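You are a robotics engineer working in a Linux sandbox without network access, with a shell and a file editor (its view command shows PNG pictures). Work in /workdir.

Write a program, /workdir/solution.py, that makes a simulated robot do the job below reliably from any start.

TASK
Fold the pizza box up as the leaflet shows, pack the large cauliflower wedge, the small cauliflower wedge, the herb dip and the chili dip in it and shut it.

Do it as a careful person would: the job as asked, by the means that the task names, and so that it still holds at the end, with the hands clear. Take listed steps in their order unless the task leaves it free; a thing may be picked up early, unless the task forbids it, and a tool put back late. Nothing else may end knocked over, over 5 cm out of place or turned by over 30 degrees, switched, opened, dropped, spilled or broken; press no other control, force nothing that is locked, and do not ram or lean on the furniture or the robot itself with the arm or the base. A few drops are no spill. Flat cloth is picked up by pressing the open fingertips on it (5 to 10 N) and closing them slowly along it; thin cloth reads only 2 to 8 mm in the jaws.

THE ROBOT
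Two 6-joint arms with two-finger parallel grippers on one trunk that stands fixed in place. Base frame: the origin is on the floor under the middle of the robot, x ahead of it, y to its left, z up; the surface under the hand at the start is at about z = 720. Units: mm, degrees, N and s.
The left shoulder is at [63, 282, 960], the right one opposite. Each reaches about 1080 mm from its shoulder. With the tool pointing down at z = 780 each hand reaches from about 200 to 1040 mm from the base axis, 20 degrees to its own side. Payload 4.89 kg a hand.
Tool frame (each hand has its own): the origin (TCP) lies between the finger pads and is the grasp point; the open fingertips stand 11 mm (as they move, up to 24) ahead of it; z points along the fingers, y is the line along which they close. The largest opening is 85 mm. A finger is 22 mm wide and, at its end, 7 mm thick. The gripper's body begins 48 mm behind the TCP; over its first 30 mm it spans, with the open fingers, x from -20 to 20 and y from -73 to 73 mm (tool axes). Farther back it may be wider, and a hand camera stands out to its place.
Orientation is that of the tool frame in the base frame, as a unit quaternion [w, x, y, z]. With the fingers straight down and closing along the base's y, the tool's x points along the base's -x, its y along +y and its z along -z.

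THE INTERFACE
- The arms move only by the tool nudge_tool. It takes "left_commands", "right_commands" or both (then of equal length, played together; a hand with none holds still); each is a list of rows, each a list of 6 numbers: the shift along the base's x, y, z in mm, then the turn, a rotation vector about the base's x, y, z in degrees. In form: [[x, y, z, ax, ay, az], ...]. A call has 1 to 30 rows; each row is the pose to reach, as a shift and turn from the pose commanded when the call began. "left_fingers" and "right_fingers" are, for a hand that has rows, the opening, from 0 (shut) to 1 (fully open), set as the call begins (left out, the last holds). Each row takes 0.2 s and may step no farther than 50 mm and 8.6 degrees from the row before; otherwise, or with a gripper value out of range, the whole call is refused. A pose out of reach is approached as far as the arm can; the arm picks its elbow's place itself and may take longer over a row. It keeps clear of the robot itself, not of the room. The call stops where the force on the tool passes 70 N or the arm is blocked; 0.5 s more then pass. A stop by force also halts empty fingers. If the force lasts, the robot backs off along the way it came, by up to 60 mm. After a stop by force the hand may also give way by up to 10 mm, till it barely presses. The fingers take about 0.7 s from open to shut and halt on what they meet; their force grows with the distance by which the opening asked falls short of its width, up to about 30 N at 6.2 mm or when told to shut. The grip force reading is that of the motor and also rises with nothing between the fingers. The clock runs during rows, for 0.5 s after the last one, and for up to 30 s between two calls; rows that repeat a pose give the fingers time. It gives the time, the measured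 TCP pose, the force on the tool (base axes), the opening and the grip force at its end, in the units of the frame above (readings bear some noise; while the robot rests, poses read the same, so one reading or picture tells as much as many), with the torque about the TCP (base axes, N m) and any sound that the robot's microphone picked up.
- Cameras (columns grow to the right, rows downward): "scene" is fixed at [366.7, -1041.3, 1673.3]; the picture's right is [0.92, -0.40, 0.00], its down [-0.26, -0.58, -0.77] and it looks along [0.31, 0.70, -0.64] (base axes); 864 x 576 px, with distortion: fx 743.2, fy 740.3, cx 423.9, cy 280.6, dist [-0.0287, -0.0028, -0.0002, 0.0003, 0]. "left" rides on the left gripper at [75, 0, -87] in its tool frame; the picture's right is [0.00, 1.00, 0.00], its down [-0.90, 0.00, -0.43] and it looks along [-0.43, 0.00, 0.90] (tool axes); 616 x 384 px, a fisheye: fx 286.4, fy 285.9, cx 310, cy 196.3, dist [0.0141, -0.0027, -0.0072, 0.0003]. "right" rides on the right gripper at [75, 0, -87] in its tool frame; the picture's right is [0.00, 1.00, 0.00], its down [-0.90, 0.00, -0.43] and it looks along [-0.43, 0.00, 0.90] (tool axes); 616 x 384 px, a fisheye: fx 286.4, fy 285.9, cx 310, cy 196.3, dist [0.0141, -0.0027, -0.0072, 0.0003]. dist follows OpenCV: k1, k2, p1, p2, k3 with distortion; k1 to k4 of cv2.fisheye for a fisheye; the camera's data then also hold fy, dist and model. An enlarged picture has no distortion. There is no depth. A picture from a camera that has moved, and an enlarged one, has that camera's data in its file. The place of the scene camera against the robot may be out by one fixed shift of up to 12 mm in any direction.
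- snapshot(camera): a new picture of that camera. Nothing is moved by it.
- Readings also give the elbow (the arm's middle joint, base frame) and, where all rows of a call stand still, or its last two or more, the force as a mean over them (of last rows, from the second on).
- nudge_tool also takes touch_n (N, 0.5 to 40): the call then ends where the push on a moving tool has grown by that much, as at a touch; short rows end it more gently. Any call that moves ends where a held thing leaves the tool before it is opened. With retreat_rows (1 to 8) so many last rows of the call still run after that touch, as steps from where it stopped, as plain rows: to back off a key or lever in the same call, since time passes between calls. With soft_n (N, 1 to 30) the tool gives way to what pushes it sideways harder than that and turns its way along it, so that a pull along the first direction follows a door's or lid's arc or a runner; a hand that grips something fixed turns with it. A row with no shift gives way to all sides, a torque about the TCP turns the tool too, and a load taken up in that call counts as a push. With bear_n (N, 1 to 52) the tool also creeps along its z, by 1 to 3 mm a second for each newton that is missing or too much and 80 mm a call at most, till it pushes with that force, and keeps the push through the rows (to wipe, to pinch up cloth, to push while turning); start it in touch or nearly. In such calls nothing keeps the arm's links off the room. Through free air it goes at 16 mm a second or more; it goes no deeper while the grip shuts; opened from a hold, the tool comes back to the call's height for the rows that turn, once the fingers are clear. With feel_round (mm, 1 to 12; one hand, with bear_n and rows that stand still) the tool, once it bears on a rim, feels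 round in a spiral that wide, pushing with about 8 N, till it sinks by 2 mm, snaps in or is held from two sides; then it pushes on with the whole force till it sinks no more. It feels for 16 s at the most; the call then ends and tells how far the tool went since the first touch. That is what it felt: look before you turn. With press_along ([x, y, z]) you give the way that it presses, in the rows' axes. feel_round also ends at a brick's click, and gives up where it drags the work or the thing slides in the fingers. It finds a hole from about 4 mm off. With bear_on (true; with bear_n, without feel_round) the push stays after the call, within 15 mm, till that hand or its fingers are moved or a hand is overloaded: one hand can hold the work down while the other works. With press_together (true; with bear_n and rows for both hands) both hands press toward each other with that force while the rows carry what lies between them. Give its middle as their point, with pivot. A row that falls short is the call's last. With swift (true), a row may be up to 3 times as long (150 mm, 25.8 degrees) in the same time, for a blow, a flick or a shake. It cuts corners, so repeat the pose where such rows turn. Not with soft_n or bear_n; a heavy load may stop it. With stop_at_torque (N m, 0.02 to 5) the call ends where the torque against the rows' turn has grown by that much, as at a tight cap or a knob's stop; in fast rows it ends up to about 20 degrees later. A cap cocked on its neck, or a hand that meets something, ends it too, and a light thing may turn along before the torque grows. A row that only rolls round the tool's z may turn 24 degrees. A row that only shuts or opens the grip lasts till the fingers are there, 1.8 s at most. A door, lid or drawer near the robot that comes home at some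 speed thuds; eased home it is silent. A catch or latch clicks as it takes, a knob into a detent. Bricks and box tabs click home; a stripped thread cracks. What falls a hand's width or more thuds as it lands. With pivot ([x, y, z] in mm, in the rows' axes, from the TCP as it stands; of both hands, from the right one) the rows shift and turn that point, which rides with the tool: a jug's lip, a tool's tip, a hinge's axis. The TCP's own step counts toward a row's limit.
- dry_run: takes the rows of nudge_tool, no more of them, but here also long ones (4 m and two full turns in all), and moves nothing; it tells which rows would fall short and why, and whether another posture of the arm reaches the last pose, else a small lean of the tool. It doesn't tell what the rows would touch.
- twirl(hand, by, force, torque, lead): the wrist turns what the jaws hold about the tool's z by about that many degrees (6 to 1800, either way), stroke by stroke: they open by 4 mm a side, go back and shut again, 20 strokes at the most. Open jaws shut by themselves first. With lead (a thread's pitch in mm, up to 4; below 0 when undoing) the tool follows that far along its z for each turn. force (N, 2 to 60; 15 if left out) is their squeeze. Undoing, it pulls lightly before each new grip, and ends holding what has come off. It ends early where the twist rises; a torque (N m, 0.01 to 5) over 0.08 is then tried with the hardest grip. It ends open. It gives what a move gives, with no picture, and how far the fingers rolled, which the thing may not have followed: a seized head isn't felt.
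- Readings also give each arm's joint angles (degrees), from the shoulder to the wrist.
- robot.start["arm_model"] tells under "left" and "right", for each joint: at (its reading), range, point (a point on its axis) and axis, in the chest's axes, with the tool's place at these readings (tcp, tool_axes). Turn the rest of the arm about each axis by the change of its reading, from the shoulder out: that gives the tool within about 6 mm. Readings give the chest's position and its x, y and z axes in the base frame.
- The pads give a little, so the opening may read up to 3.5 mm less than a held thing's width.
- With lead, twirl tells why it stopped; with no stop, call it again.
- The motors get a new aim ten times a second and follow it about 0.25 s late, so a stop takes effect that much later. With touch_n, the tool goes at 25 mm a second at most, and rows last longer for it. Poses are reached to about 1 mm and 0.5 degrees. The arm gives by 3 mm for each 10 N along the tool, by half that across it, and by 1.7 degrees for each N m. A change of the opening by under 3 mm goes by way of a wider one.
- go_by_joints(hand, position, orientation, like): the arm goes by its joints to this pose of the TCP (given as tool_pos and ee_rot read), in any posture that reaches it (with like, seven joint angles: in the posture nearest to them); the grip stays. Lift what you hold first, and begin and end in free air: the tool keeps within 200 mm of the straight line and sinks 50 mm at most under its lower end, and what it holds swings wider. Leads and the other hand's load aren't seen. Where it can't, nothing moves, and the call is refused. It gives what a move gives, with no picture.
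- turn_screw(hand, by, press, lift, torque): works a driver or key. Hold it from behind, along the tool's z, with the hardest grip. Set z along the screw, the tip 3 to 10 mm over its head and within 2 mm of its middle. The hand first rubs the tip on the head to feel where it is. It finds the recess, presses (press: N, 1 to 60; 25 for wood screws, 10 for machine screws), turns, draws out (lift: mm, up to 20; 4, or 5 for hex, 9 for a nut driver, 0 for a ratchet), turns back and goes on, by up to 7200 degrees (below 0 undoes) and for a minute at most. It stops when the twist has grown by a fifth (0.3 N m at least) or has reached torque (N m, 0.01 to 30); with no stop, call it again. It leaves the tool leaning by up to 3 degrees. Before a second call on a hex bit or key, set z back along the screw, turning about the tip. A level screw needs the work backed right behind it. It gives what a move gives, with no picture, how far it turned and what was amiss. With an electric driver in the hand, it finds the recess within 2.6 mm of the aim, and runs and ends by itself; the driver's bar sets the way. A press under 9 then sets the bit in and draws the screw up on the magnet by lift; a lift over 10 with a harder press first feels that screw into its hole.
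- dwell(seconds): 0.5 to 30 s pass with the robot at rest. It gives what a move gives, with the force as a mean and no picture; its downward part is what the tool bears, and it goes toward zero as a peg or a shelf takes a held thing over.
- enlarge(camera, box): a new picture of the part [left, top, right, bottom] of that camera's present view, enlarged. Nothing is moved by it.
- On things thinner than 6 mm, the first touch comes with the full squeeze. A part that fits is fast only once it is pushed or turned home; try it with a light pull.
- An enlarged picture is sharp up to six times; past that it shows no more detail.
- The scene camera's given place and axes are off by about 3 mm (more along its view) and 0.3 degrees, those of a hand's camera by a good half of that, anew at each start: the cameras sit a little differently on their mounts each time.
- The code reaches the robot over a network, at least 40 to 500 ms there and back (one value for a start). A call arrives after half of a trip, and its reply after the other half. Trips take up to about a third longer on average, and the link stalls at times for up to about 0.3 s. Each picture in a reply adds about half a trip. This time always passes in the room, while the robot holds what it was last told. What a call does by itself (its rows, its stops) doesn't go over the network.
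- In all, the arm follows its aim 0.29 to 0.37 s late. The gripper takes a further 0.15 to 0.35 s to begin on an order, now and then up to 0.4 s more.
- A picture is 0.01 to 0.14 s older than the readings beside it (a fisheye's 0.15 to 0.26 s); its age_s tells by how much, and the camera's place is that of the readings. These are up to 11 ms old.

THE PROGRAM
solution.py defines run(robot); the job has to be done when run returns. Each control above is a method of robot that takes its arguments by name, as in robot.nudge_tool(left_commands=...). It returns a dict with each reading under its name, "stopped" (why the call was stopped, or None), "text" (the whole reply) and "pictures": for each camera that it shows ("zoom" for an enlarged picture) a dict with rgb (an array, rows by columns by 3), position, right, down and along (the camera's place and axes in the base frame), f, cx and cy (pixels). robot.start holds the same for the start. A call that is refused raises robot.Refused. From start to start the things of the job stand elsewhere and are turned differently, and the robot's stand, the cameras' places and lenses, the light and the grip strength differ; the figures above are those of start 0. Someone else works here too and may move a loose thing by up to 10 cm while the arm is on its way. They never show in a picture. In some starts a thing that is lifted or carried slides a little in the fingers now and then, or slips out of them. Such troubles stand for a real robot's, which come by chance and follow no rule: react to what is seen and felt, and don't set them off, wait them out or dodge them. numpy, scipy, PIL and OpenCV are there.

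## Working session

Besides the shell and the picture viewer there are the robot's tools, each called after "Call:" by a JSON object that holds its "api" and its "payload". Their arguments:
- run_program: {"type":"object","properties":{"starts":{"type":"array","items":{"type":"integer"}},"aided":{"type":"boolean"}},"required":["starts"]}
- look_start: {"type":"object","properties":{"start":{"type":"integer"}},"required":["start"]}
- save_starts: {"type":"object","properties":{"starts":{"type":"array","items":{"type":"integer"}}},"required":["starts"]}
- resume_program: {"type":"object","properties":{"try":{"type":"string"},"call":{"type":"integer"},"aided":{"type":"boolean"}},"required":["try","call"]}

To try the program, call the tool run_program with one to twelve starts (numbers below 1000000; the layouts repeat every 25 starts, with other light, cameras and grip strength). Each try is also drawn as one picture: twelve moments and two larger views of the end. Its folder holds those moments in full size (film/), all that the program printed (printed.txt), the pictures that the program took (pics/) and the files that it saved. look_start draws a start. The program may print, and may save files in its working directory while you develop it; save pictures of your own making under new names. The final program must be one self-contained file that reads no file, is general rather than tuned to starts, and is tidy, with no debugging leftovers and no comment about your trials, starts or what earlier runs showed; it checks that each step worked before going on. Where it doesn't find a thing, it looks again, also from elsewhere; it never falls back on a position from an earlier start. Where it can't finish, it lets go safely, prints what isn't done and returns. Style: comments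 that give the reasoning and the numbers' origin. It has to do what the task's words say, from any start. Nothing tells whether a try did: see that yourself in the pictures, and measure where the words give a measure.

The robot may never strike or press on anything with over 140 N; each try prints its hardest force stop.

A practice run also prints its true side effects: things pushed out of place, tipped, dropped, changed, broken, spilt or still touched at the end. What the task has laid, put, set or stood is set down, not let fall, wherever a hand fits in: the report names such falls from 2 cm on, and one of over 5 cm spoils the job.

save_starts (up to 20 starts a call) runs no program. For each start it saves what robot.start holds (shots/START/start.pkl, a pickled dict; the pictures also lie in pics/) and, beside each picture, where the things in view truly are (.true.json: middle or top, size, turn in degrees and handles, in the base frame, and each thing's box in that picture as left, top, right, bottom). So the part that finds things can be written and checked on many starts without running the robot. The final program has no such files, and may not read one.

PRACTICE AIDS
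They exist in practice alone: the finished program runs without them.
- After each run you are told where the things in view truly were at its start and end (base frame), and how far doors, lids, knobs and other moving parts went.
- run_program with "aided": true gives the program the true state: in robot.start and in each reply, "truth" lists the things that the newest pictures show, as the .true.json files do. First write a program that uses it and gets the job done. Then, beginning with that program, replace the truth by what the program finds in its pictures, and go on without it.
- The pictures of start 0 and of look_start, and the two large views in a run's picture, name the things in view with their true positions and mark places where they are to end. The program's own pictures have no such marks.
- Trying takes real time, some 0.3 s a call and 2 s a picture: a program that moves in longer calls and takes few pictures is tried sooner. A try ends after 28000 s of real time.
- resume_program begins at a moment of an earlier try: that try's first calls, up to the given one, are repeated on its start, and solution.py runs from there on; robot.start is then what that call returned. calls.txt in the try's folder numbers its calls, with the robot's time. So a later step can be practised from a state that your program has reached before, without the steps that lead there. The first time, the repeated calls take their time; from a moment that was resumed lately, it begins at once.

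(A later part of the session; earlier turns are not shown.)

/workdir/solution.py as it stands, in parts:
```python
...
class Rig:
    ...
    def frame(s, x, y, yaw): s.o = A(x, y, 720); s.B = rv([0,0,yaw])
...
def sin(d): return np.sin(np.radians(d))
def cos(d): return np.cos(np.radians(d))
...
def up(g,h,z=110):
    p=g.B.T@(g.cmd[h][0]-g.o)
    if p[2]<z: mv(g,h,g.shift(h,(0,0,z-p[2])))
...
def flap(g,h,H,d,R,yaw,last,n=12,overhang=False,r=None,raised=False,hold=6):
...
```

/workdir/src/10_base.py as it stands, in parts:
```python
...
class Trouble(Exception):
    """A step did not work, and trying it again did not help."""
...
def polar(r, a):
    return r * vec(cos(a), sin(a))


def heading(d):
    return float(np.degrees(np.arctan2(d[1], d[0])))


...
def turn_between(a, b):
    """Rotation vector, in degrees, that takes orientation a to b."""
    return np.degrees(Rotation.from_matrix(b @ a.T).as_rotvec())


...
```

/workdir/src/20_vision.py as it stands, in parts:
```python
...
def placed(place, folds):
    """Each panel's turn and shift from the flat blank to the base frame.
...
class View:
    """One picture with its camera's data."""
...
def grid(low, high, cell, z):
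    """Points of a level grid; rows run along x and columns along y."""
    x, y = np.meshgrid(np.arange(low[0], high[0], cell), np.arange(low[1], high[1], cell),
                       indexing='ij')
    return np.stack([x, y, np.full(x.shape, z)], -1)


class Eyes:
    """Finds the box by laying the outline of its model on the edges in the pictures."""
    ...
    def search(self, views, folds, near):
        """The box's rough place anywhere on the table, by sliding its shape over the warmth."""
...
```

```bash
cd /workdir && cat > src/30_arms.py <<'E'

# ------------------------------------------------------------------------- the arms

DOWN = np.diag([-1.0, 1.0, -1.0])   # tool axes with the fingers down, closing along y
OPEN = 85.0
# Turned so, a hand closes along u and its camera stands out away from the other hand.
ACROSS = {LEFT: -90, RIGHT: 90}


def tip(gap):
    """The point between the fingertips, in tool axes.  The fingers swing on 57 mm links, so their
    tips stand from 11 mm (open) to 24 mm (shut) ahead of the TCP."""
    return vec(0, 0, 23.9 - 57 * (1 - np.sqrt(1 - (gap / 114 - 0.113) ** 2)))


def pad(yaw, gap, toward, out=0.0):
    """The tip of the finger that lies toward a level direction, on its pad or `out` behind it."""
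    side = np.sign((rot(0, 0, yaw) @ DOWN)[:2, 1] @ toward)
    return tip(gap) + vec(0, side * (gap / 2 + out), 0)


class Arms:
    """Moves the hands through poses, each a pair (position, axes) in the base frame."""

    def __init__(self, robot):
        self.robot, self.reading = robot, robot.start
        self.aim = {hand: self.pose(hand) for hand in (LEFT, RIGHT)}
        self.carrying = False
        self.clicks = 0

    def pose(self, hand):
        w, x, y, z = self.reading[hand + '_ee_rot']
        return vec(*self.reading[hand + '_tool_pos']), Rotation.from_quat([x, y, z, w]).as_matrix()

    def gap(self, hand):
        return self.reading[hand + '_finger_gap']

    def force(self, hand):
        return vec(*self.reading[hand + '_contact_force'])

    def note(self, reading):
        self.reading = reading
        self.clicks += str(reading.get('heard')).count('click')

    def wait(self, seconds):
        self.note(self.robot.dwell(seconds=seconds))

    def picture(self, hand):
        return View(hand, self.robot.snapshot(camera=hand)['pictures'][hand])

    def rows(self, paths, step, turn, rest):
        """Cut the hands' paths into equally many rows of at most step mm and turn degrees."""
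        length = max(len(path) for path in paths.values())
        paths = {h: [self.aim[h], *p, *p[-1:] * (length - len(p))] for h, p in paths.items()}
        rows = {hand: [] for hand in paths}
        for i in range(length):
            legs = {h: (*p[i], p[i + 1][0] - p[i][0], turn_between(p[i][1], p[i + 1][1]))
                    for h, p in paths.items()}
            n = max(1, int(np.ceil(max(max(norm(d) / step, norm(w) / turn)
                                       for _, _, d, w in legs.values()) - 1e-6)))
            for hand, (p, axes, d, w) in legs.items():
                rows[hand] += [(p + d * k / n, rot(*w * k / n) @ axes) for k in range(1, n + 1)]
        return {hand: r + r[-1:] * rest for hand, r in rows.items()}

    def move(self, paths, gap=None, step=45, turn=8, rest=0, **options):
        """Take the hands along their paths, then rest for some rows.  True if a touch ended it."""
        rows = self.rows(paths, step, turn, rest)
        total, first, restarts = len(next(iter(rows.values()))), 0, 0
        while first < total:
            call, last = dict(options), min(first + 30, total)
            for hand in rows:
                p0, axes0 = self.aim[hand]
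                call[hand + '_commands'] = [[*map(float, p - p0), *map(float, turn_between(axes0, a))]
                                            for p, a in rows[hand][first:last]]
                if gap is not None and first == 0:
                    call[hand + '_fingers'] = float(gap / OPEN)
            try:
                self.note(self.robot.nudge_tool(**call))
            except self.robot.Refused as refusal:
                raise Trouble(f'a move was refused ({refusal})')
            stopped = self.reading['stopped']
            for hand in rows:
                # After a stop or a press the robot goes on from where the hand really is.
                measured = stopped or 'bear_n' in options
                self.aim[hand] = self.pose(hand) if measured else rows[hand][last - 1]
            if not stopped:
                first = last
            elif 'left the tool' in stopped and not self.carrying and restarts < 3:
                # Card that springs off an empty hand counts as a lost thing: go on from there.
                restarts += 1
                first = min(range(first, last), key=lambda i: sum(
                    norm(r[i][0] - self.aim[h][0]) + 3 * norm(turn_between(r[i][1], self.aim[h][1]))
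                    for h, r in rows.items()))
            elif 'touch_n' in options and 'touch' in stopped:
                return True
            else:
                self.aim = {hand: self.pose(hand) for hand in self.aim}
                raise Trouble(stopped)
        for hand in rows:
            # The joints' play is under 3 mm.  A free hand that rests farther off than that had its
            # aim shifted by a press, so the next move is reckoned from where it is.
            if (rest and norm(self.force(hand)) < 2
                    and norm(self.pose(hand)[0] - self.aim[hand][0]) > 4):
                self.aim[hand] = self.pose(hand)
        return False

    def go(self, hand, *path, **options):
        return self.move({hand: list(path)}, **options)

    def grip(self, hand, gap, rest=4):
        """Set the opening where the hand stands; the fingers need about a second."""
        self.go(hand, self.aim[hand], gap=gap, rest=rest)
        return self.gap(hand)

    def bear(self, hand, force):
        """Press down with a force that stays on while the other hand works."""
        self.go(hand, self.aim[hand], rest=5, bear_n=force, bear_on=True, press_along=[0, 0, -1])

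E
cat > src/40_job.py <<'E'

# ------------------------------------------------------------------------- the job

def raised(pose, height):
    return pose[0] + (0, 0, height), pose[1]


def lid_point(back, lid, along, out=0.0):
    """(v, z) of a point `along` the lid from its crease and `out` from its middle plane."""
    p = vec(106.5, CARD / 2) + polar(55, back) + polar(along, back + lid) + polar(out, back + lid - 90)
    return vec(-p[0], p[1])


class Bench:
    """The box on the table: where it is, how it is folded, and how to see, hold and shift it."""

    def __init__(self, robot):
        self.arms, self.eyes = Arms(robot), Eyes()
        self.go = self.arms.go
        self.place = vec(700, 0, 0)   # until the blank is found, look straight ahead
        self.folds = {}               # angle of each crease, as last seen
        self.loose = []               # the creases that no other panel keeps at their angle
        self.edge = None              # x of the table's front edge
        self.work = None              # where the box is to lie while it is folded
        self.holding = None           # (hand, v) of the hand that presses the box down

    # ---- box frame

    def axes(self):
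        return rot(0, 0, self.place[2])

    def to_base(self, point):
        return vec(*self.place[:2], TABLE) + self.axes() @ vec(*point)

    def to_box(self, point):
        return (point - vec(*self.place[:2], TABLE)) @ self.axes()

    def at(self, point, yaw, lean=(0, 0), tool=(0, 0, 0)):
        """The pose that has the tool's point `tool` at a point of the box frame, with the hand
        turned by yaw and its body leaning toward (u, v) by those angles."""
        axes = self.axes() @ rot(-lean[1], lean[0], 0) @ rot(0, 0, yaw) @ DOWN
        return self.to_base(point) - axes @ vec(*tool), axes

    def where(self, hand, tool):
        position, axes = self.arms.pose(hand)
        return self.to_box(position + axes @ tool)

    def force(self, hand):
        return self.arms.force(hand) @ self.axes()

    def shifted(self, hand, *by):
        position, axes = self.arms.aim[hand]
        return position + self.axes() @ vec(*by), axes

    # ---- plain moves

    def lifted(self, hand, height):
        return raised(self.arms.aim[hand], max(0, TABLE + height - self.arms.aim[hand][0][2]))

    def over(self, hand, pose, gap, height=110):
        """Up, across above the walls and down.  The last 36 mm are slowed, as the arm overshoots
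        at full speed."""
        if self.arms.aim[hand][0][2] < TABLE + height - 1:
            self.go(hand, self.lifted(hand, height))
        above = max(0, TABLE + height - pose[0][2])
        self.go(hand, *[raised(pose, h) for h in (above, above, 36, 20, 9, 3, 0) if h <= above],
                gap=gap, rest=1)

    def feel(self, hand, by, force):
        """Creep along `by` till the hand touches something; tells whether it did."""
        return self.go(hand, self.shifted(hand, *by), step=3, touch_n=force)

    def rise(self, hands):
        """Lift the hands straight up; a pressing hand lets the card go gently first."""
        if self.holding and self.holding[0] in hands:
            self.go(self.holding[0], self.shifted(self.holding[0], 0, 0, 24), step=6)
            self.holding = None
        low = [hand for hand in hands if self.arms.aim[hand][0][2] < TABLE + self.top() + 50]
        if low:
            self.arms.move({hand: [self.lifted(hand, self.top() + 60)] for hand in low})

    def top(self):
        """Height of the box's highest point, and at least that of its walls."""
        return max(60, *((RIMS[name][0] @ turn[2]).max() + shift[2] - TABLE
                         for name, (turn, shift) in placed(self.place, self.folds).items()))

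    # ---- looking

    def viewpoint(self, hand, v=None, yaw=0, aside=(0, 0, 0)):
        """A pose that has the hand's camera 320 mm over the box's middle line, in easy reach."""
        if v is None:
            v = 130 if hand == LEFT else -160
            if hand == RIGHT and self.holding:
                v = min(v, self.holding[1] - 135)
        u = min(55 * cos(yaw), 765 - self.place[0])
        return self.at(vec(u, v, max(235, self.top() + 110)) + aside, yaw)

    def locate(self, views, measure=None):
        """Fit the box to the pictures; measure names creases and the angles each may have."""
        fits = []
        for start in (self.place, self.eyes.search(views, self.folds, self.place)):
            place, folds, tally = self.eyes.fit(views, start, self.folds, self.loose)
            if measure:
                for name, angles in measure.items():
                    folds[name] = self.eyes.angle(views, place, folds, name, angles)
                place, folds, tally = self.eyes.fit(views, place, folds, self.loose, reaches=(6, 4, 3))
            fits.append((*sum(tally.values()), place, folds))
        good, seen, place, folds = max(fits, key=lambda fit: fit[0])
        # The outline has some 300 points to a picture; the other arm may hide a third of them.
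        if good < 80 or good < 0.5 * seen:
            return False
        self.place, self.folds = place, folds
        return True

    def look(self, *hands, measure=None, v=None, yaws=None):
        """Find the box with these hands' cameras, from other places too if need be."""
        self.rise(hands)
        for aside in ((0, 0, 0), (-30, 0, 70), (-110, 0, 110)):
            self.arms.move({hand: [self.viewpoint(hand, (v or {}).get(hand), (yaws or {}).get(hand, 0),
                                                  aside)] for hand in hands}, gap=OPEN, rest=2)
            views = [self.arms.picture(hand) for hand in hands]
            if self.locate(views, measure):
                return views
        raise Trouble('the box is not to be seen in the shape it should have')

    # ---- shifting and holding

    def find_edge(self):
        """Feel for the table's front edge with a fingertip, to the left of the blank."""
        for x in self.place[0] - vec(270, 360):
            pose = vec(x, self.place[1] + 270, TABLE + 15) - DOWN @ tip(0), DOWN
            self.over(LEFT, pose, 0)
            # 8 mm down the finger meets the table top's edge and nothing mounted under it.
            if self.go(LEFT, raised(pose, -23), step=4, touch_n=3):
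                continue
            if not self.go(LEFT, (pose[0] + (260, 0, -23), DOWN), step=10, touch_n=3):
                break
            self.edge = self.arms.pose(LEFT)[0][0] + 11   # half the finger's width
            self.go(LEFT, self.shifted(LEFT, -15, 0, 0))
            return
        raise Trouble("the table's edge was not felt")

    def astray(self, slack):
        """Whether the base or the lid is more than slack off its working place in x, or twice
        that in y."""
        off = [self.to_base((0, v, 0))[:2] - self.work[:2] - (0, v) for v in (0, -275)]
        return bool((np.abs(off) > (slack, 2 * slack)).any())

    def slide(self):
        """Drag the box to its working place with one hand on the base and one on the lid."""
        spots = {LEFT: (45, 20), RIGHT: (-250, -10)}
        poses = {h: self.at((0, v, 14), ACROSS[h], (0, lean), tip(55)) for h, (v, lean) in spots.items()}
        self.rise(poses)
        self.arms.move({h: [raised(p, z) for z in (80, 80, 36, 20, 9, 3, 0)] for h, p in poses.items()},
                       gap=55, rest=1)
        for hand in poses:
            if not self.feel(hand, (0, 0, -20), 3):
                raise Trouble('no card under the fingers')
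        # 7 mm deeper each hand presses with about 11 N: the pads grip, and the card still glides.
        self.arms.move({hand: [self.shifted(hand, 0, 0, -7)] for hand in poses}, rest=2)
        turn, old = rot(0, 0, self.work[2] - self.place[2]), vec(*self.place[:2], 0)
        self.arms.move({h: [(vec(*self.work[:2], 0) + turn @ (p - old), turn @ axes)]
                        for h, (p, axes) in self.arms.aim.items()}, step=12, turn=3, rest=2)
        self.place = self.work.copy()
        self.arms.move({hand: [self.shifted(hand, 0, 0, 20)] for hand in poses}, step=10)

    def settle(self, slack):
        """Slide the box till it lies right; it lags the fingers by about a tenth each time."""
        for _ in range(6):
            if not self.astray(slack):
                return
            self.slide()
            self.look(LEFT, RIGHT, v={LEFT: 130, RIGHT: -290}, yaws=ACROSS)
        raise Trouble('the box does not slide to its working place')

    def hold(self, hand, v, z=CARD, force=40):
        """Press the box down on its middle line, leaning away from the other hand."""
        other, lean = (RIGHT, 25) if hand == LEFT else (LEFT, -25)
        for _ in range(3):
            if self.holding == (hand, v):
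                return
            self.rise((LEFT, RIGHT))
            self.settle(12)
            self.go(other, self.viewpoint(other, min(-160, v - 135) if other == RIGHT else None), gap=OPEN)
            aimed = self.to_base((0, v, z))
            self.over(hand, self.at((0, v, z + 12), ACROSS[hand], (0, lean), tip(55)), 55)
            if self.feel(hand, (0, 0, -20), 3):
                self.arms.bear(hand, force)
                self.holding = hand, v
            self.look(other)
            if norm(self.to_base((0, v, z)) - aimed) > 8:
                self.rise((hand,))
        if self.holding != (hand, v):
            raise Trouble('the box could not be held down')


class Folder(Bench):
    """Steps 1 to 8 of the leaflet.

    A crease springs back to about 0.6 of the angle at which it was held for some seconds, so a
    wall that is to stand is first folded to about 150 degrees."""

    def set_out(self):
        """Lay the blank square, with its near side and wing out over the table's edge, where a
        finger gets under them, and with its far side in reach."""
        start = self.arms.robot.start['pictures']
        if self.work is not None or not self.locate([View(h, start[h]) for h in (RIGHT, LEFT)]):
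            self.look(LEFT, RIGHT)
        if self.work is None:
            self.find_edge()
            # At x = 700 both hands reach the far ears; from 80 to 110 mm behind the edge the base
            # lies firm and the wing overhangs by 35 mm or more.  In y the blank backs off from
            # the pan, so that a finger fits before the inner wall.
            self.work = vec(np.clip(700, self.edge + 80, self.edge + 110),
                            np.clip(self.place[1] - 30, -135, -75), 0)
            self.look(RIGHT)
        self.settle(5)
        # A camera's error on its mount turns with the hand and the blank does not, so pictures
        # with the hands turned two ways tell the one from the other.
        views = self.look(LEFT, RIGHT, v={LEFT: 130, RIGHT: -290}, yaws=ACROSS)
        before = self.place
        views += self.look(LEFT, RIGHT)
        if norm(self.place - before) > 12:
            raise Trouble('the blank was moved')
        self.place, _, _ = self.eyes.fit(views, self.place, {}, cameras=(LEFT, RIGHT), reaches=(6, 4, 3))

    def lift_edge(self, hand, pose, way, start, crease, length, push):
        """Peel a flat panel off the table: press a pad on its edge and swing it up by friction.

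        pose(a, z) has the pad at a along `way`; the edge lies at crease + length."""
        for _ in range(3):
            self.over(hand, pose(start, 10), OPEN)
            self.feel(hand, (0, 0, -18), 2)
            self.go(hand, self.shifted(hand, *-7 * way, -1))
            for _ in range(12):
                self.go(hand, self.shifted(hand, *-1.5 * way, 0), rest=2)
                if self.force(hand)[:2] @ way > push:
                    break
            else:
                raise Trouble('no edge was felt where the panel should end')
            # The arc is quick and spirals in a little, else the edge creeps off the pad.
            lead = self.to_box(self.arms.aim[hand][0])[:2] @ way - self.to_box(pose(0, 0)[0])[:2] @ way
            self.go(hand, *[pose(lead - length * (1 - cos(t)) - 0.75 * t / 8, length * sin(t) - 1)
                            for t in range(8, 41, 8)], rest=6)
            if norm(self.force(hand)) > 4:
                return
            self.go(hand, pose(crease + length + 10, 40))
        raise Trouble('a panel slips off the finger')

    def bend(self, name, last, seconds=6):
        """Fold a side, a wing or the flap to `last` degrees with the right hand's outer pad."""
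        kind = name if name == 'flap' else name[0]
        # Where along the crease the finger works, the panel's width, how far from the crease the
        # fingertip rides over it, and the push on its edge that lifts it.
        along, width, ride, push = {'side': (-55, 54.8, 43, 12), 'wing': (-275, 47, 34, 12),
                                    'flap': (0, 46, 33.5, 8)}[kind]
        crease, way = vec(*PANELS[name][1]) + (0, along), vec(*PANELS[name][2])
        yaw = 0 if kind == 'flap' else 90
        tool = pad(yaw, OPEN, way)

        def pose(a, z, lean=3):
            return self.at((*crease + a * way, z), yaw, lean * way, tool)

        def riding(t):
            a, z = polar(ride, t) + polar(CARD / 2, t - 90)
            return pose(a, z + CARD / 2)

        # On the way up the fingertip stays 12 mm below the panel's edge, so it cannot slip off.
        if way[0] < 0:
            self.over(RIGHT, pose(width + 8, -12, 15), OPEN)
            path = [pose(width * cos(t) - 6.6 + t / 25, width * sin(t) - 12, 15 * min(1, (90 - t) / 40))
                    for t in range(0, 65, 8)]
        else:
            if self.folds.get(name, 0) < 15:
                # Lifted to 40 degrees it falls back to 20: enough to get the finger below its edge.
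                self.lift_edge(RIGHT, pose, way, width + 7, 0, width, push)
                self.go(RIGHT, pose(width + 4, width * sin(40)), pose(width + 7, 15),
                        pose(width + 6, 2), step=20)
            else:
                self.over(RIGHT, pose(width + 7, 6), OPEN)
            path = [pose(width * cos(t) - 3, max(2 if self.folds.get(name, 0) < 15 else 5,
                                                 width * sin(t) - 12)) for t in range(16, 65, 8)]
        self.go(RIGHT, *path, *map(riding, np.linspace(min(80, last), last, 6)), turn=8.5, rest=1)
        # The arm gives under the crease's push; the fingertip's true place tells the true angle.
        aim = last
        for _ in range(3):
            q = self.where(RIGHT, tool)
            a, z = (q[:2] - crease) @ way, q[2] - CARD / 2
            angle = heading((a, z)) + np.degrees(CARD / 2 / np.hypot(a, z))
            if angle > last - 1.5 or norm(self.force(RIGHT)) > 25:
                break
            aim += 1.4 * (last - angle)
            self.go(RIGHT, riding(aim), rest=1)
        self.arms.wait(seconds)
        rest = 0.6 * last
        self.go(RIGHT, *map(riding, np.linspace(last, rest + 5, 3)[1:]),
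                pose(width * cos(rest) + 18, ride * sin(rest) + 4), pose(width * cos(rest) + 22, 90),
                step=25)
        self.folds[name] = rest
        self.loose += [name] * (name not in self.loose)

    def crease(self, name, last, least, most):
        """Bend a panel till it stays at `least` degrees or more, going up to `most` for it."""
        for _ in range(3):
            if self.folds.get(name, 0) >= least:
                return
            self.bend(name, last)
            self.look(RIGHT, measure={name: range(0, 121, 6)})
            if self.folds[name] > least - 15:
                last = min(most, last + (least + 3 - self.folds[name]) / 0.6)
        if self.folds[name] < least - 3:
            raise Trouble(f'a panel stays at {self.folds[name]:.0f} degrees')

    def sides(self):
        """Step 2.  Under 80 degrees a side would hold its ear in the inner wall's way."""
        self.hold(LEFT, 45)
        for s in (-1, 1):
            for e in (-1, 1):
                # The flat walls bend the ears outward as the side comes down on them.
                if ('ear', s, e) not in self.loose:
                    self.folds['ear', s, e] = -14
                    self.loose.append(('ear', s, e))
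            self.crease(('side', s), 149, 84, 155)

    def ear(self, hand, s, e):
        """Swing an ear in with the flat of the shut fingers, which turn along with it."""
        def pose(t, off=1.5):
            along, behind = vec(-s * sin(t), e * cos(t)), vec(s * cos(t), e * sin(t))
            point = vec(s * 102.1, e * 103.3) + 38 * along + off * behind
            return self.at((*point, 12), ACROSS[hand] + s * e * (t - 90),
                           (7.5 - 1.5 * cos(t)) * behind, tip(0) - (11, 0, 0))

        def outside(u, z):
            return self.at((s * u, e * 70, z), ACROSS[hand], tool=pad(ACROSS[hand], 0, (-s, 0), 7))

        self.over(hand, pose(0, 30), 0)
        if not self.go(hand, *map(pose, np.linspace(0, 148, 11)), touch_n=10):
            self.arms.wait(6)
            self.go(hand, *map(pose, (128, 108, 88)))
        # The ear's push leaves the side a few degrees open; a nudge from outside rights it.
        self.go(hand, self.shifted(hand, 0, 0, 70), outside(130, 80), outside(130, 43),
                outside(104, 43), outside(104, 43), outside(122, 45), outside(124, 85), step=30)
        self.folds['ear', s, e] = 87
        self.loose = [name for name in self.loose if name != ('ear', s, e)]

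    def ears(self):
        """Step 3: the right hand folds the back ears and the left hand the front ones."""
        for hand, e, holder in ((RIGHT, -1, (LEFT, 45)), (LEFT, 1, (RIGHT, -40))):
            for _ in range(3):
                out = [s for s in (-1, 1) if self.folds['ear', s, e] < 60]
                if not out:
                    break
                self.hold(*holder)
                for s in out:
                    self.ear(hand, s, e)
                self.look(hand, measure={('ear', s, e): (87, 40, 15, -15) for s in out})
            else:
                raise Trouble('an ear stays out')

    def front_up(self):
        """Step 4: peel the inner wall up, get a finger under it and raise the front wall by it."""
        way = vec(0, 1)

        def pose(v, z, lean=3):
            return self.at((0, v, z), 0, (0, lean), pad(0, OPEN, way))

        if self.folds.get('front', 0) < 20:
            self.lift_edge(LEFT, pose, way, 228.5, 166.5, 55, 6)
            self.go(LEFT, pose(226, 35), pose(232, 20, 35), pose(228, 6, 35), pose(213, 6, 35), step=20)
            # Pushed square to the card, the front wall's crease yields before the two above it.
            self.go(LEFT, *[pose(*vec(106.5, 1.5) + polar(r, t), 35) for t, r in (
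                (8, 106), (16, 105.5), (24, 105), (35, 104), (50, 102), (65, 100), (80, 98), (95, 96))],
                step=15)
            self.go(LEFT, pose(130, 92, 35), pose(175, 82, 35), pose(235, 75, 40), pose(265, 75, 40),
                    step=25)
            self.folds.update(front=40, top=7, inner=8)
            self.loose += [name for name in ('front', 'inner') if name not in self.loose]
        self.look(LEFT, measure={'front': range(0, 91, 6)})
        if self.folds['front'] < 25:
            raise Trouble('the front wall did not come up')

    def front_over(self):
        """Steps 5 and 6: the left hand's outer finger backs the front wall while its inner finger
        rolls the inner wall over and down; then the jaws pinch the two walls together."""
        def jaws(v, z, gap, lean):
            """The outer finger's pad at (v, z); 68 along the wall leaves room for the right hand."""
            return self.at((68, *vec(v, z) + polar(gap / 2, 180 - lean)), 0, (0, lean), tip(gap))

        def inner(v, z, lean):
            return jaws(*vec(v, z) + polar(54, -lean), 54, lean)

        self.go(LEFT, inner(215, 150, 30), inner(215, 115, 40), inner(220, 90, 40), inner(215, 66, 42),
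                inner(190, 58, 46), gap=54, step=25)
        self.go(LEFT, *[inner(*vec(106.5, 1.5) + polar(95, t), lean) for t, lean in (
            (45, 50), (55, 53), (70, 59), (85, 62), (97, 62))], jaws(109.5, 41, 54, 60), step=12)
        self.go(LEFT, jaws(109.5, 40, 54, 41), jaws(109.5, 36, 54, 25), jaws(109.5, 24, 54, 15),
                turn=4, step=8)
        for z, gap, lean in ((22, 42, 11), (16, 31, 5), (13, 20, 0), (13, 12, 0)):
            self.go(LEFT, jaws(108.7, z, gap, lean), turn=5, step=8)
            self.arms.grip(LEFT, gap, rest=3)
        self.go(LEFT, jaws(108, 13, 9.4, 0), gap=7, rest=5)
        # Two walls with the ears between them are 9.5 mm thick.  Tabs that scrape on the base
        # creep the last bit under the grip.
        for _ in range(12):
            if self.arms.gap(LEFT) < 10.5:
                break
            self.arms.wait(3)
        if not 7.8 < self.arms.gap(LEFT) < 10.5:
            raise Trouble(f'the folded front wall is {self.arms.gap(LEFT):.0f} mm thick')

    def front_lock(self):
        """Press the wall's top till both tabs click into the slots in the base."""
        def pose(u, v, z):
            return self.at((u, v, z), 0, (-15, -10), tip(0))

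        self.holding = None
        self.go(RIGHT, self.shifted(RIGHT, 0, 0, 15))
        self.go(RIGHT, self.at((-30, -40, 80), 90, (0, -25), tip(0)), pose(-70, 0, 90),
                pose(-60, 101.5, 85), pose(-60, 101.5, 70), gap=0)
        if not self.feel(RIGHT, (0, 0, -15), 4):
            raise Trouble("the front wall's top was not felt")
        for force in (22, 32, 42, 50):
            self.arms.bear(RIGHT, force)
            if self.arms.clicks >= 2:
                break
        # With the pinch off, the same push squares the wall up.
        self.arms.grip(LEFT, 30, rest=5)
        self.arms.bear(RIGHT, 36)
        self.arms.wait(4)
        self.go(RIGHT, self.shifted(RIGHT, 0, 0, 30), step=10)

    def front(self):
        self.hold(RIGHT, -40)
        self.front_up()
        self.arms.clicks = 0
        self.front_over()
        self.front_lock()
        self.folds.update({'front': 90, 'top': 90, 'inner': 90, ('side', -1): 90, ('side', 1): 90})
        self.loose = []
        self.look(LEFT, RIGHT, measure={'front': (90, 75, 60, 45)})
        if self.arms.clicks < 2 or self.folds['front'] < 90:
            raise Trouble('the front wall did not lock')

    def by_flap(self, back, lid, flap, out=27):
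        """The right hand's pose when it pinches the flap's middle, `out` from its crease."""
        v, z = lid_point(back, lid, 203) + polar(out, 180 - back - lid - flap)
        return self.at((0, v, z), 0, (0, back + lid + flap - 90), tip(0))

    def pinch_flap(self):
        """Take the raised flap by its edge.  Pushed from the table, the lid would only curl."""
        angles = [self.folds.get(name, 0) for name in ('back', 'lid', 'flap')]
        self.over(RIGHT, self.by_flap(*angles, 62), 30)
        self.go(RIGHT, self.by_flap(*angles), step=12, rest=1)
        self.arms.grip(RIGHT, 0)
        self.carry_lid()

    def carry_lid(self, *states, **options):
        """Carry the pinched flap through (back wall, lid, flap) angles and check the pinch."""
        if states:
            self.go(RIGHT, *[self.by_flap(*state) for state in states], **options)
        if not CARD - 1.5 < self.arms.gap(RIGHT) < CARD + 2:
            raise Trouble('the flap is not in the fingers')

    def drop_flap(self, back, lid, flap):
        """Open the pinch where the lid rests by itself, and draw the fingers off the flap."""
        self.arms.grip(RIGHT, 40)
        self.go(RIGHT, self.by_flap(back, lid, flap, 85), step=15)
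        self.folds.update(back=back, lid=lid, flap=flap)

    def back_up(self):
        """Step 7: raise the back wall.  It is laid down again, because the wings can only be
        creased hard enough, and the box be packed, with the lid on the table."""
        self.hold(LEFT, 45)
        if self.folds.get('flap', 0) < 30:
            self.bend('flap', 72, seconds=2)
            self.look(RIGHT, measure={'flap': range(0, 91, 6)})
            if self.folds['flap'] < 30:
                raise Trouble('the flap did not come up')
        self.pinch_flap()
        # The three creases share the bend; these are about the shares they take.
        way = [(0, 0, 45), (3, 6, 42), (10, 13, 38), (20, 17, 34), (35, 20, 30), (50, 20, 28),
               (65, 20, 26), (76, 20, 25), (86, 20, 25)]
        self.carry_lid(*way[1:], rest=3)
        self.carry_lid(*way[-2::-1], step=35, rest=2)
        self.drop_flap(0, 0, 43)

    def lid_parts(self):
        """Step 8.  The wings must lean in a little to pass the side walls.  The flap must not
        stay square: its spring against the inner wall is what keeps the box shut."""
        self.hold(LEFT, -196)
        for s in (-1, 1):
            self.crease(('wing', s), 160, 91, 166)
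        self.crease('flap', 106, 55, 116)

E
cat > src/50_pack.py <<'E'

class Job(Folder):
    """Packing and shutting."""

    FLOOR = 4     # height of the pan's floor; the box's is 1 mm lower
    ZONE = (-88, -90), (88, 86)   # the part of the base that the wings and the flap leave free

    def __init__(self, robot):
        super().__init__(robot)
        self.found = {}     # item: its place in the base frame, as last seen
        self.packed = {}    # item: its place in the box frame
        self.taken = None   # the pose at which the thing in the left hand was picked up

    # ---- finding the things

    def in_box(self, place):
        return vec(*self.to_box(vec(*place[:2], TABLE))[:2], place[2] - self.place[2])

    def in_base(self, place):
        return vec(*self.to_base((*place[:2], 0))[:2], place[2] + self.place[2])

    def outlines(self, but):
        """Base-frame outlines of all things whose place is known, but one."""
        places = {**self.found, **{item: self.in_base(p) for item, p in self.packed.items()}}
        return [item.outline(place) for item, place in places.items() if item is not but]

    def spot(self, view, item, middle, reach):
        low = np.maximum(middle[:2] - reach, (self.edge - 30, -np.inf))
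        # What shows is a dip's lid, and a wedge's whole body.
        z = TABLE + self.FLOOR + (18 if item.round else 11)
        return self.eyes.spot(view, item, low, middle[:2] + reach, z, self.outlines(item))

    def survey(self, item):
        """Look for the things still to pack: to the left of the box, in it, and round about."""
        wanted = [other for other in ITEMS if other not in self.packed]
        best = {}
        self.rise((LEFT,))
        for u, v, yaw in ((130, 410, -90), (0, 20, -90), (180, 480, -90), (40, 270, -90),
                          (120, 400, 0), (150, 150, 0)):
            self.go(LEFT, self.at((u, v, 250), yaw), gap=OPEN, rest=2)
            view = self.arms.picture(LEFT)
            self.found = {}
            for other in wanted:
                place = self.spot(view, other, self.to_base((u, v, 0)), vec(320, 240))
                if place is not None:
                    self.found[other] = place
            if item in self.found and len(self.found) > len(best):
                best = self.found
            # Seen alone, the small wedge could pass for the large one.
            if item in best and all(other in best for other in wanted if other.colour is item.colour):
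                break
        self.found = best
        if item not in best:
            raise Trouble('it is nowhere to be seen')

    # ---- picking and putting

    @staticmethod
    def fingers(waist, yaw, gap, thick, wide):
        """Level outline points of both fingers, `thick` behind their pads, for a grasp."""
        points = [(a * wide / 2, b * (gap / 2 + thick)) for a in (-1, 0, 1) for b in (-1, 1)]
        return waist + np.array(points) @ rot(0, 0, yaw)[:2, :2].T

    def grasp(self, item, place):
        """The best way to take the item: its cost, its yaw and its lean, in the box frame."""
        u, v, head = self.in_box(place)
        waist = vec(u, v) + polar(item.waist, head)
        # The arm pivots at (60, 420) with its wrist 134 mm to the side, and reaches 916 mm with
        # the hand upright (arm_model); leaning, the hand gains 4 mm a degree.
        away = place[:2] - (60, 420)
        lean = -polar(max(0, np.sqrt(away @ away - 134 ** 2) - 905) / 4, heading(away) - self.place[2])
        others = [np.float32([self.to_box(vec(*p, TABLE))[:2] for p in o]) for o in self.outlines(item)]
        ways = []
        for yaw in range(-135, 45, 15) if item.round else [(head + 135) % 180 - 135]:
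            room = min([-cv2.pointPolygonTest(o, tuple(map(float, p)), True) for o in others
                        for p in self.fingers(waist, yaw, item.width + 14, 5, 22)] + [8])
            # At the height of the walls' tops the knuckles stand 31 mm out behind the pads.
            knuckles = np.abs(self.fingers(waist, yaw, item.width + 14, 31, 40)).max(1)
            walls = max(0, knuckles.max() - 100 if max(abs(u), abs(v)) < 104 else 110 - knuckles.min())
            cost = 5 * (8 - room) + 3 * walls + 2 * abs(lean @ polar(1, yaw + 90)) + abs(yaw + 90) / 45
            ways.append((cost, yaw, waist, lean))
        return min(ways, key=lambda way: way[0])

    def slot(self, item, head):
        """The free place nearest to the item's own slot: (u, v, the hand's yaw).  head is the
        item's heading against the hand's yaw."""
        taken = np.ones((400, 400), np.uint8)
        for other, place in self.packed.items():
            cv2.fillPoly(taken, [np.round(other.outline(place)[:, ::-1] + 200).astype(np.int32)], 0)
        room = cv2.distanceTransform(taken, cv2.DIST_L2, 5)
        middles = grid((-66, -66), (67, 67), 2, 0)[..., :2].reshape(-1, 1, 2)
        best = np.inf, None
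        for yaw, extra in ((-90, 0), (0, 25)):
            waist = polar(item.waist, yaw + head)
            body = middles + rim(item.outline(vec(0, 0, yaw + head)))[0][:, :2]
            hand = middles + self.fingers(waist, yaw, item.width + 7, 9, 22)
            knuckles = middles + self.fingers(waist, yaw, item.width + 7, 31, 40)
            cells = np.round(np.hstack([middles, body, hand]) + 200).astype(int)
            clear = room[cells[..., 0], cells[..., 1]].min(1)
            fits = ((clear > 1.5) & (abs(knuckles) < 98.5).all((1, 2))
                    & ((body > self.ZONE[0]) & (body < self.ZONE[1])).all((1, 2)))
            cost = norm(middles[:, 0] - item.slot, axis=1) + 3 * np.maximum(0, 6 - clear) + extra
            cost[~fits] = np.inf
            if cost.min() < best[0]:
                best = cost.min(), (*middles[cost.argmin(), 0], yaw)
        if best[1] is None:
            raise Trouble('there is no room for it in the box')
        return best[1]

    def pick(self, item):
        """Take the item after a last look from close above.  Returns its place in the box and the
        hand's pose for setting it down there."""
        def pose():
            # Leaning along its closing line, the hand has one fingertip lower than the other.
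            low = item.width / 2 * sin(abs(lean @ polar(1, yaw + 90)))
            return self.at((*waist, self.FLOOR + max(item.tips, low + 1.5)), yaw, lean, tip(item.width))

        _, yaw, waist, lean = self.grasp(item, self.found[item])
        self.over(LEFT, raised(pose(), 90), OPEN)
        self.arms.wait(0.5)
        place = self.spot(self.arms.picture(LEFT), item, self.found[item], 90)
        if place is None or norm(place[:2] - self.found[item][:2]) > 20:
            raise Trouble('it has been moved')
        _, yaw, waist, lean = self.grasp(item, place)
        head = self.in_box(place)[2] - yaw
        u, v, end_yaw = self.slot(item, head)
        self.go(LEFT, *[raised(pose(), z) for z in (90, 90, 55, 36, 26)], gap=item.width + 14, rest=2)
        if self.go(LEFT, pose(), step=5, touch_n=4):
            if self.arms.pose(LEFT)[0][2] > pose()[0][2] + 7:
                raise Trouble('a finger came down on something')
            self.go(LEFT, self.shifted(LEFT, 0, 0, 4))
        self.taken = self.arms.aim[LEFT]
        if abs(self.arms.grip(LEFT, item.width - 12) - item.width + 2) > 7:
            raise Trouble('it is not in the fingers')
        self.arms.carrying = True
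        # The pads square the thing to themselves, so only the lean across them is kept.
        kept = polar(lean @ polar(1, yaw), end_yaw)
        tips = self.where(LEFT, tip(item.width))[2] - 1
        target = vec(u, v, end_yaw + head)
        return target, self.at((*target[:2] + polar(item.waist, target[2]), tips), end_yaw, kept,
                               tip(item.width))

    def set_down(self, pose, highest):
        """Lower what the left hand holds till it stands, then open a little and rise."""
        self.go(LEFT, raised(pose, 45), raised(pose, 30), raised(pose, 23), step=25)
        stands = self.go(LEFT, raised(pose, -10), step=4, touch_n=3)
        if not stands or self.arms.pose(LEFT)[0][2] > pose[0][2] + highest:
            raise Trouble('it did not come to stand on the base')
        self.arms.carrying, self.taken = False, None
        self.arms.grip(LEFT, self.arms.gap(LEFT) + 8)
        self.go(LEFT, self.shifted(LEFT, 0, 0, 12), self.shifted(LEFT, 0, 0, 80), step=25)

    def is_inside(self, item, place):
        """Whether it lies clear of the lid's wings and flap, which need 6 mm at the walls."""
        outline = item.outline(place)
        return bool(((outline > vec(*self.ZONE[0]) - 5) & (outline < vec(*self.ZONE[1]) + 7)).all())

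    def pack(self, item):
        if self.holding or self.where(RIGHT, tip(0))[1] > -300:
            self.rise((LEFT, RIGHT))
            self.go(RIGHT, self.viewpoint(RIGHT, -380))
            self.look(LEFT, v={LEFT: -20})
        self.survey(item)
        place = self.in_box(self.found[item])
        # A thing that has slipped into the box is put right if the fingers can get round it.
        if self.is_inside(item, place) and (norm(place[:2] - item.slot) < 12
                                            or self.grasp(item, self.found[item])[0] > 30):
            self.packed[item] = place
            return
        target, end = self.pick(item)
        width = self.arms.gap(LEFT)
        # It travels low over the pan and rises only before the wall, 58 mm high, to pass it.
        path = [raised(self.taken, 12), raised(self.taken, 40 if place[1] > 200 else 78)]
        if place[1] > 200:
            before = end[0] + self.axes() @ vec(0, 185 - target[1], 0), end[1]
            path += [raised(before, 42), raised(before, 78)]
        self.go(LEFT, *path, raised(end, 78), step=25, turn=6, rest=1)
        if self.arms.gap(LEFT) < width - 6:
            raise Trouble('it slipped out of the fingers')
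        # It may have slid down in the fingers by up to 14 mm; another thing's top is 20 mm up.
        self.set_down(end, 15)
        del self.found[item]
        view, = self.look(LEFT, v={LEFT: 20}, yaws=ACROSS)
        place = self.spot(view, item, self.in_base(target), 80)
        if place is None or not self.is_inside(item, self.in_box(place)):
            raise Trouble('it does not lie where it was put')
        self.packed[item] = self.in_box(place)

    # ---- step 9

    def raise_lid(self):
        """Set the back wall's crease again, so that the lid stays off the table by itself."""
        self.pinch_flap()
        self.carry_lid((3, 6, 56), (10, 11, 52), (20, 12, 50), (35, 12, 48), (50, 12, 47),
                       (65, 12, 46), (77, 12, 46), (88, 14, 44), rest=3)
        self.arms.wait(5)
        self.carry_lid((65, 12, 46), (45, 4, 55), (26, 0, 59), rest=2)
        self.drop_flap(26, 0, 59)
        self.folds.update(back=21, lid=6)
        self.loose += [name for name in ('back', 'lid') if name not in self.loose]

    def astride(self, lean, lower=(-108.5, 45)):
        """The open right hand round the box's back corner: the lower fingertip backs the wall, and
        the upper one brings the lid down as the hand rights itself (55 degrees open at a lean of
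        60, 17 at 25, shut at 9)."""
        return self.at((0, *vec(*lower) + polar(OPEN / 2, lean)), 0, (0, -lean), tip(OPEN))

    def behind(self, v, z, lean=63):
        return self.at((0, v, z), 0, (0, -lean), tip(0) + (0, 7, 0))

    def swing_lid(self):
        """Get the shut fingers under the lid's end, push it upright and open them round the
        corner.  The finger must lie low, or the lid slides off it."""
        self.go(RIGHT, self.behind(-400, max(190, self.top() + 40), 15), self.behind(-420, 120, 45),
                self.behind(-395, 70), self.behind(*lid_point(10, 0, 178, 1.5)), gap=0, rest=1)
        self.folds.update(back=60, lid=30)
        self.go(RIGHT, *[self.behind(*lid_point(*p, 1.5)) for p in (
            (20, 0, 178), (32, 2, 180), (45, 6, 180), (58, 12, 175), (70, 18, 150), (78, 22, 110))],
            step=22)
        self.go(RIGHT, self.astride(62, lid_point(78, 24, 105, 4) - polar(OPEN, 62)), gap=OPEN, step=12)
        self.go(RIGHT, self.astride(62, (-118, 48)), self.astride(60), step=15)
        self.go(RIGHT, self.astride(45), turn=4, rest=2)
        # The creases alone push back with 2 to 3 N; much more is a wing on top of a side wall.
        if norm(self.force(RIGHT)) > 12:
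            raise Trouble('a wing does not go in')

    def tuck(self, depth):
        """Bend the flap in behind the front wall, lower the lid on it and press the lid home."""
        def pose(v, z):
            return self.at((0, v, z), -90, (0, 10), tip(55) - (11, 0, 0))

        self.go(LEFT, self.lifted(LEFT, 100) if not self.holding else self.shifted(LEFT, 0, 2, 12), step=6)
        self.holding = None
        self.go(LEFT, self.shifted(LEFT, 0, 30, 0), pose(140, 66), gap=55, step=20)
        self.go(RIGHT, self.astride(25), turn=4, rest=2)
        self.go(LEFT, pose(depth, 65), step=8, rest=2)
        self.go(RIGHT, self.astride(14), turn=2, rest=2)
        self.go(LEFT, pose(125, 68), step=10)
        self.over(LEFT, self.at((0, 75, 100), -90, (0, 10), tip(55)), 55, height=135)
        # A flap that is inside lets the lid down to the walls' height without force.
        self.go(LEFT, self.shifted(LEFT, 0, 0, -41.5), step=5, touch_n=12)
        return self.where(LEFT, tip(55))[2] < 62

    def shut(self):
        self.hold(LEFT, 103, z=58.5, force=22)
        for _ in range(3):
            if lid_point(self.folds.get('back', 0), self.folds.get('lid', 0), 203)[1] > 65:
                break
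            self.raise_lid()
            self.look(RIGHT, measure={'back': range(0, 51, 5)})
        else:
            raise Trouble('the lid falls back on the table')
        self.swing_lid()
        for depth in (93, 89, 85):
            if self.tuck(depth):
                break
            self.go(LEFT, self.shifted(LEFT, 0, 0, 50), self.shifted(LEFT, 0, 60, 50), step=15)
        else:
            raise Trouble('the flap does not go in')
        self.arms.wait(6)
        self.go(RIGHT, self.shifted(RIGHT, 0, -10, 40), step=10)
        self.go(LEFT, self.shifted(LEFT, 0, 0, 40), step=10)
        self.folds.update(back=89, lid=91, flap=88)
        self.loose = []
        self.rise((LEFT, RIGHT))
        self.arms.wait(3)
        self.look(LEFT, RIGHT, measure={'lid': (91, 84, 77, 70, 55, 40)})
        if self.folds['lid'] < 88:
            raise Trouble('the lid springs open')

    # ---- all of it

    def let_go(self):
        """Put back what is carried, open the hands and lift them clear."""
        if self.taken is not None:
            taken, self.taken, held = self.taken, None, self.arms.carrying and self.arms.gap(LEFT) > 36
            self.arms.carrying = False
            if held:
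                self.go(LEFT, self.lifted(LEFT, taken[0][2] - TABLE + 78), raised(taken, 78), step=25)
                self.set_down(taken, 25)
        for hand in (LEFT, RIGHT):
            if self.arms.gap(hand) < 60 and self.holding != hand:
                self.arms.grip(hand, self.arms.gap(hand) + 12)
        self.rise((LEFT, RIGHT))

    def steps(self):
        """What is to be done, in the task's order: (name, action, number of tries)."""
        return [('lay the blank out', self.set_out, 3),
                ('fold the sides up', self.sides, 2),
                ('fold the ears in', self.ears, 2),
                ('fold and lock the front wall', self.front, 3),
                ('raise the back wall', self.back_up, 3),
                ("fold the lid's wings and flap", self.lid_parts, 2),
                *[(f'pack the {item.name}', lambda item=item: self.pack(item), 6) for item in ITEMS],
                ('shut the box', self.shut, 3)]

    def attempt(self, name, action, tries):
        for _ in range(tries):
            try:
                action()
                return True
            except Trouble as trouble:
                print(f'Could not {name}: {trouble}.')
            try:
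                self.let_go()
            except Trouble as trouble:
                print(f'Letting go: {trouble}.')
        return False


def run(robot):
    job = Job(robot)
    steps = job.steps()
    for done, step in enumerate(steps):
        if not job.attempt(*step):
            print('Not done: ' + '; '.join(name for name, _, _ in steps[done:]) + '.')
            return
    print('The box is folded, packed and shut.')
E
cat > dev/spy.py <<'E'

# ---------------- development only
import sys, json, traceback
np.set_printoptions(precision=1, suppress=True, linewidth=220)
class Spy:
    def __init__(s, robot):
        s.r = robot; s.start = robot.start; s.Refused = robot.Refused; s.n = CALL0; s.f = open('log.txt', 'w'); s.prev = {}; s.job = None; s.T = {}
    def log(s, t): s.f.write(t + '\n'); s.f.flush()
    def who(s):
        out = []; f = sys._getframe(2)
        while f and f.f_code.co_name not in ('attempt', 'run'):
            if f.f_code.co_name not in ('move', 'go', '<lambda>', '<listcomp>', 'call'): out.append(f.f_code.co_name)
            f = f.f_back
        return '<'.join(out[:3])
    def truth(s, r):
        T = {t['name'].replace('pizza box ', ''): t for t in r.get('truth') or []}
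        if not T: return
        s.T.update(T); b = T.get('pizza box', {})
        ab = lambda n: ''.join(w[0] for w in n.split()).upper() + ('d' if n == 'lid' else '')
        ch = ' '.join(f"{ab(n)}={t['now']:.1f}" for n, t in sorted(T.items()) if 'now' in t and 'door' not in n and abs(t['now'] - s.prev.get(n, 0)) > 0.6)
        s.prev.update({n: t['now'] for n, t in T.items() if 'now' in t})
        for n, t in T.items():
            if ('wedge' in n or 'dip' in n or 'pan' in n) and (t['centre'], t['yaw'], t['tilt']) != s.prev.get(n):
                s.prev[n] = (t['centre'], t['yaw'], t['tilt']); ch += f" {n[:7]}{s.prev[n]}"
        s.log(f"      TRUE box {b.get('centre')} {round(b['yaw'] % 360 - 180) if b else ''} tilt {b.get('tilt')} | {ch}")
    def __getattr__(s, name):
        def call(**kw):
            r = getattr(s.r, name)(**kw); s.n += 1; j = s.job
            t = f"#{s.n} {r.get('t', 0):.0f}s {s.who()}"
            if name == 'nudge_tool':
                for h in (LEFT, RIGHT):
                    if h + '_commands' in kw:
                        p = vec(*r[h + '_tool_pos']); aim = j.arms.aim[h][0] + kw[h + '_commands'][-1][:3]
                        t += f" {h[0].upper()}{j.to_box(p)} e{(p - aim) @ j.axes()} F{vec(*r[h + '_contact_force']) @ j.axes()} g{r[h + '_finger_gap']}"
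                t += f" {(r['stopped'] or '')[:150]}"
            if r.get('heard'): t += f" HEARD {r['heard']}"
            s.log(t.replace('  ', ' ').replace('[ ', '['))
            if name == 'snapshot': s.truth(r)
            return r
        return call
def dump(job):
    f = lambda d: {repr(k): float(v) for k, v in d.items()}
    return dict(place=job.place.tolist(), folds=f(job.folds), loose=[repr(n) for n in job.loose], edge=job.edge and float(job.edge), work=None if job.work is None else job.work.tolist(), holding=job.holding,
                fix={k: v.tolist() for k, v in job.eyes.fix.items()}, packed={i.name: p.tolist() for i, p in job.packed.items()},
                aim={h: (p.tolist(), a.tolist()) for h, (p, a) in job.arms.aim.items()})
def load(job, d):
    job.place = vec(*d['place']); job.folds = {eval(k): v for k, v in d['folds'].items()}; job.loose = [eval(n) for n in d['loose']]; job.edge = d['edge']
    job.work = d['work'] and vec(*d['work']); job.holding = d['holding'] and tuple(d['holding']); job.eyes.fix = {k: vec(*v) for k, v in d['fix'].items()}
    job.packed = {i: vec(*d['packed'][i.name]) for i in ITEMS if i.name in d['packed']}; job.arms.aim = {h: (vec(*p), np.array(a)) for h, (p, a) in d['aim'].items()}
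def run(robot):
    spy = Spy(robot); job = spy.job = Job(spy)
    if STATE: load(job, STATE)
    loc, fit, spot = job.locate, job.eyes.fit, job.eyes.spot
    def fit2(*a, **k):
        r = fit(*a, **k); spy.tally = sum(r[2].values())
        if k.get('cameras'): spy.log(f"      CAL {r[0]} {spy.tally} {job.eyes.fix[LEFT][:3]} {job.eyes.fix[LEFT][3:].round(2).tolist()} {job.eyes.fix[RIGHT][:3]} {job.eyes.fix[RIGHT][3:].round(2).tolist()}")
        return r
    def loc2(*a, **k):
        ok = loc(*a, **k); sh = lambda n: n if isinstance(n, str) else n[0] + ''.join('-+'[x > 0] for x in n[1:])
        spy.log(f"      SEEN {'' if ok else 'FAILED'} {job.place} {spy.tally} " + ' '.join(f'{sh(n)}={v:.0f}' for n, v in job.folds.items() if n in job.loose or (len(a) > 1 and a[1] and n in a[1]))); return ok
    def spot2(view, item, *a, **k):
        p = spot(view, item, *a, **k); spy.log(f"      SPOT {item.name[:7]} {p}"); return p
    job.locate, job.eyes.fit, job.eyes.spot = loc2, fit2, spot2
    HOOK(job, spy)
    for i, step in enumerate(job.steps()):
        if not FIRST <= i <= LAST: continue
        spy.log(f'STEP {i} call {spy.n} ' + json.dumps(dump(job)))
        if not job.attempt(*step):
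            print('FAILED', step[0]); break
    else: print('ok')
    spy.log(f'STEP {i + 1} call {spy.n} ' + json.dumps(dump(job)))
E
cat > dev/build.py <<'E'
"""build.py final | dev [LAST] | res RUN STEP [LAST]   (dev/hook.py, if it exists, defines HOOK)"""
import sys,glob,json,os
src=''.join(open(f).read() for f in sorted(glob.glob('/workdir/src/*.py')))
mode=sys.argv[1]
if mode!='final':
    state,first,call=None,0,0; rest=sys.argv[2:]
    if mode=='res':
        run=glob.glob(f'/workdir/runs/{sys.argv[2]}_*')[0]; first=int(sys.argv[3]); rest=sys.argv[4:]
        f=glob.glob(run+'/**/log.txt',recursive=True)[0]
        l=[l for l in open(f) if l.startswith(f'STEP {first} ')][0].split(' ',4); call=int(l[3]); state=json.loads(l[4]); print(os.path.basename(run),'call',call)
    hook=open('/workdir/dev/hook.py').read() if os.path.exists('/workdir/dev/hook.py') else 'def HOOK(job, spy): pass\n'
    src+=f'\nSTATE={state!r}\nFIRST={first}\nLAST={int(rest[0]) if rest else 99}\nCALL0={call}\n'+open('/workdir/dev/spy.py').read()+hook
open('/workdir/solution.py','w').write(src); compile(src,'s','exec')
E
grep -h "stopped in row" runs/0*/printed.txt | cut -c1-200 | grep STOP | sort | uniq | cut -c1-190 | sed 's/row [0-9]*//' | sort | uniq | head; python3 dev/build.py dev 1; python3 -m pyflakes solution.py 2>/dev/null | head
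```

```text
STOP stopped in  (left hand): the force on the tool passed its limit at 70 N (the readings are from after the stop); the commanded pose is now the measured one
STOP stopped in  (left hand): the held thing left the tool; the commanded pose is now the measured one
STOP stopped in  (right hand): the force on the tool passed its limit at 70 N (the readings are from after the stop); the commanded pose is now the measured one
STOP stopped in  (right hand): the force on the tool passed its limit at 76 N (the readings are from after the stop); the commanded pose is now the measured one
STOP stopped in  (right hand): the force on the tool passed its limit at 78 N (the readings are from after the stop); the commanded pose is now the measured one
STOP stopped in  (right hand): the force on the tool passed its limit at 83 N (the readings are from after the stop); the commanded pose is now the measured one
```

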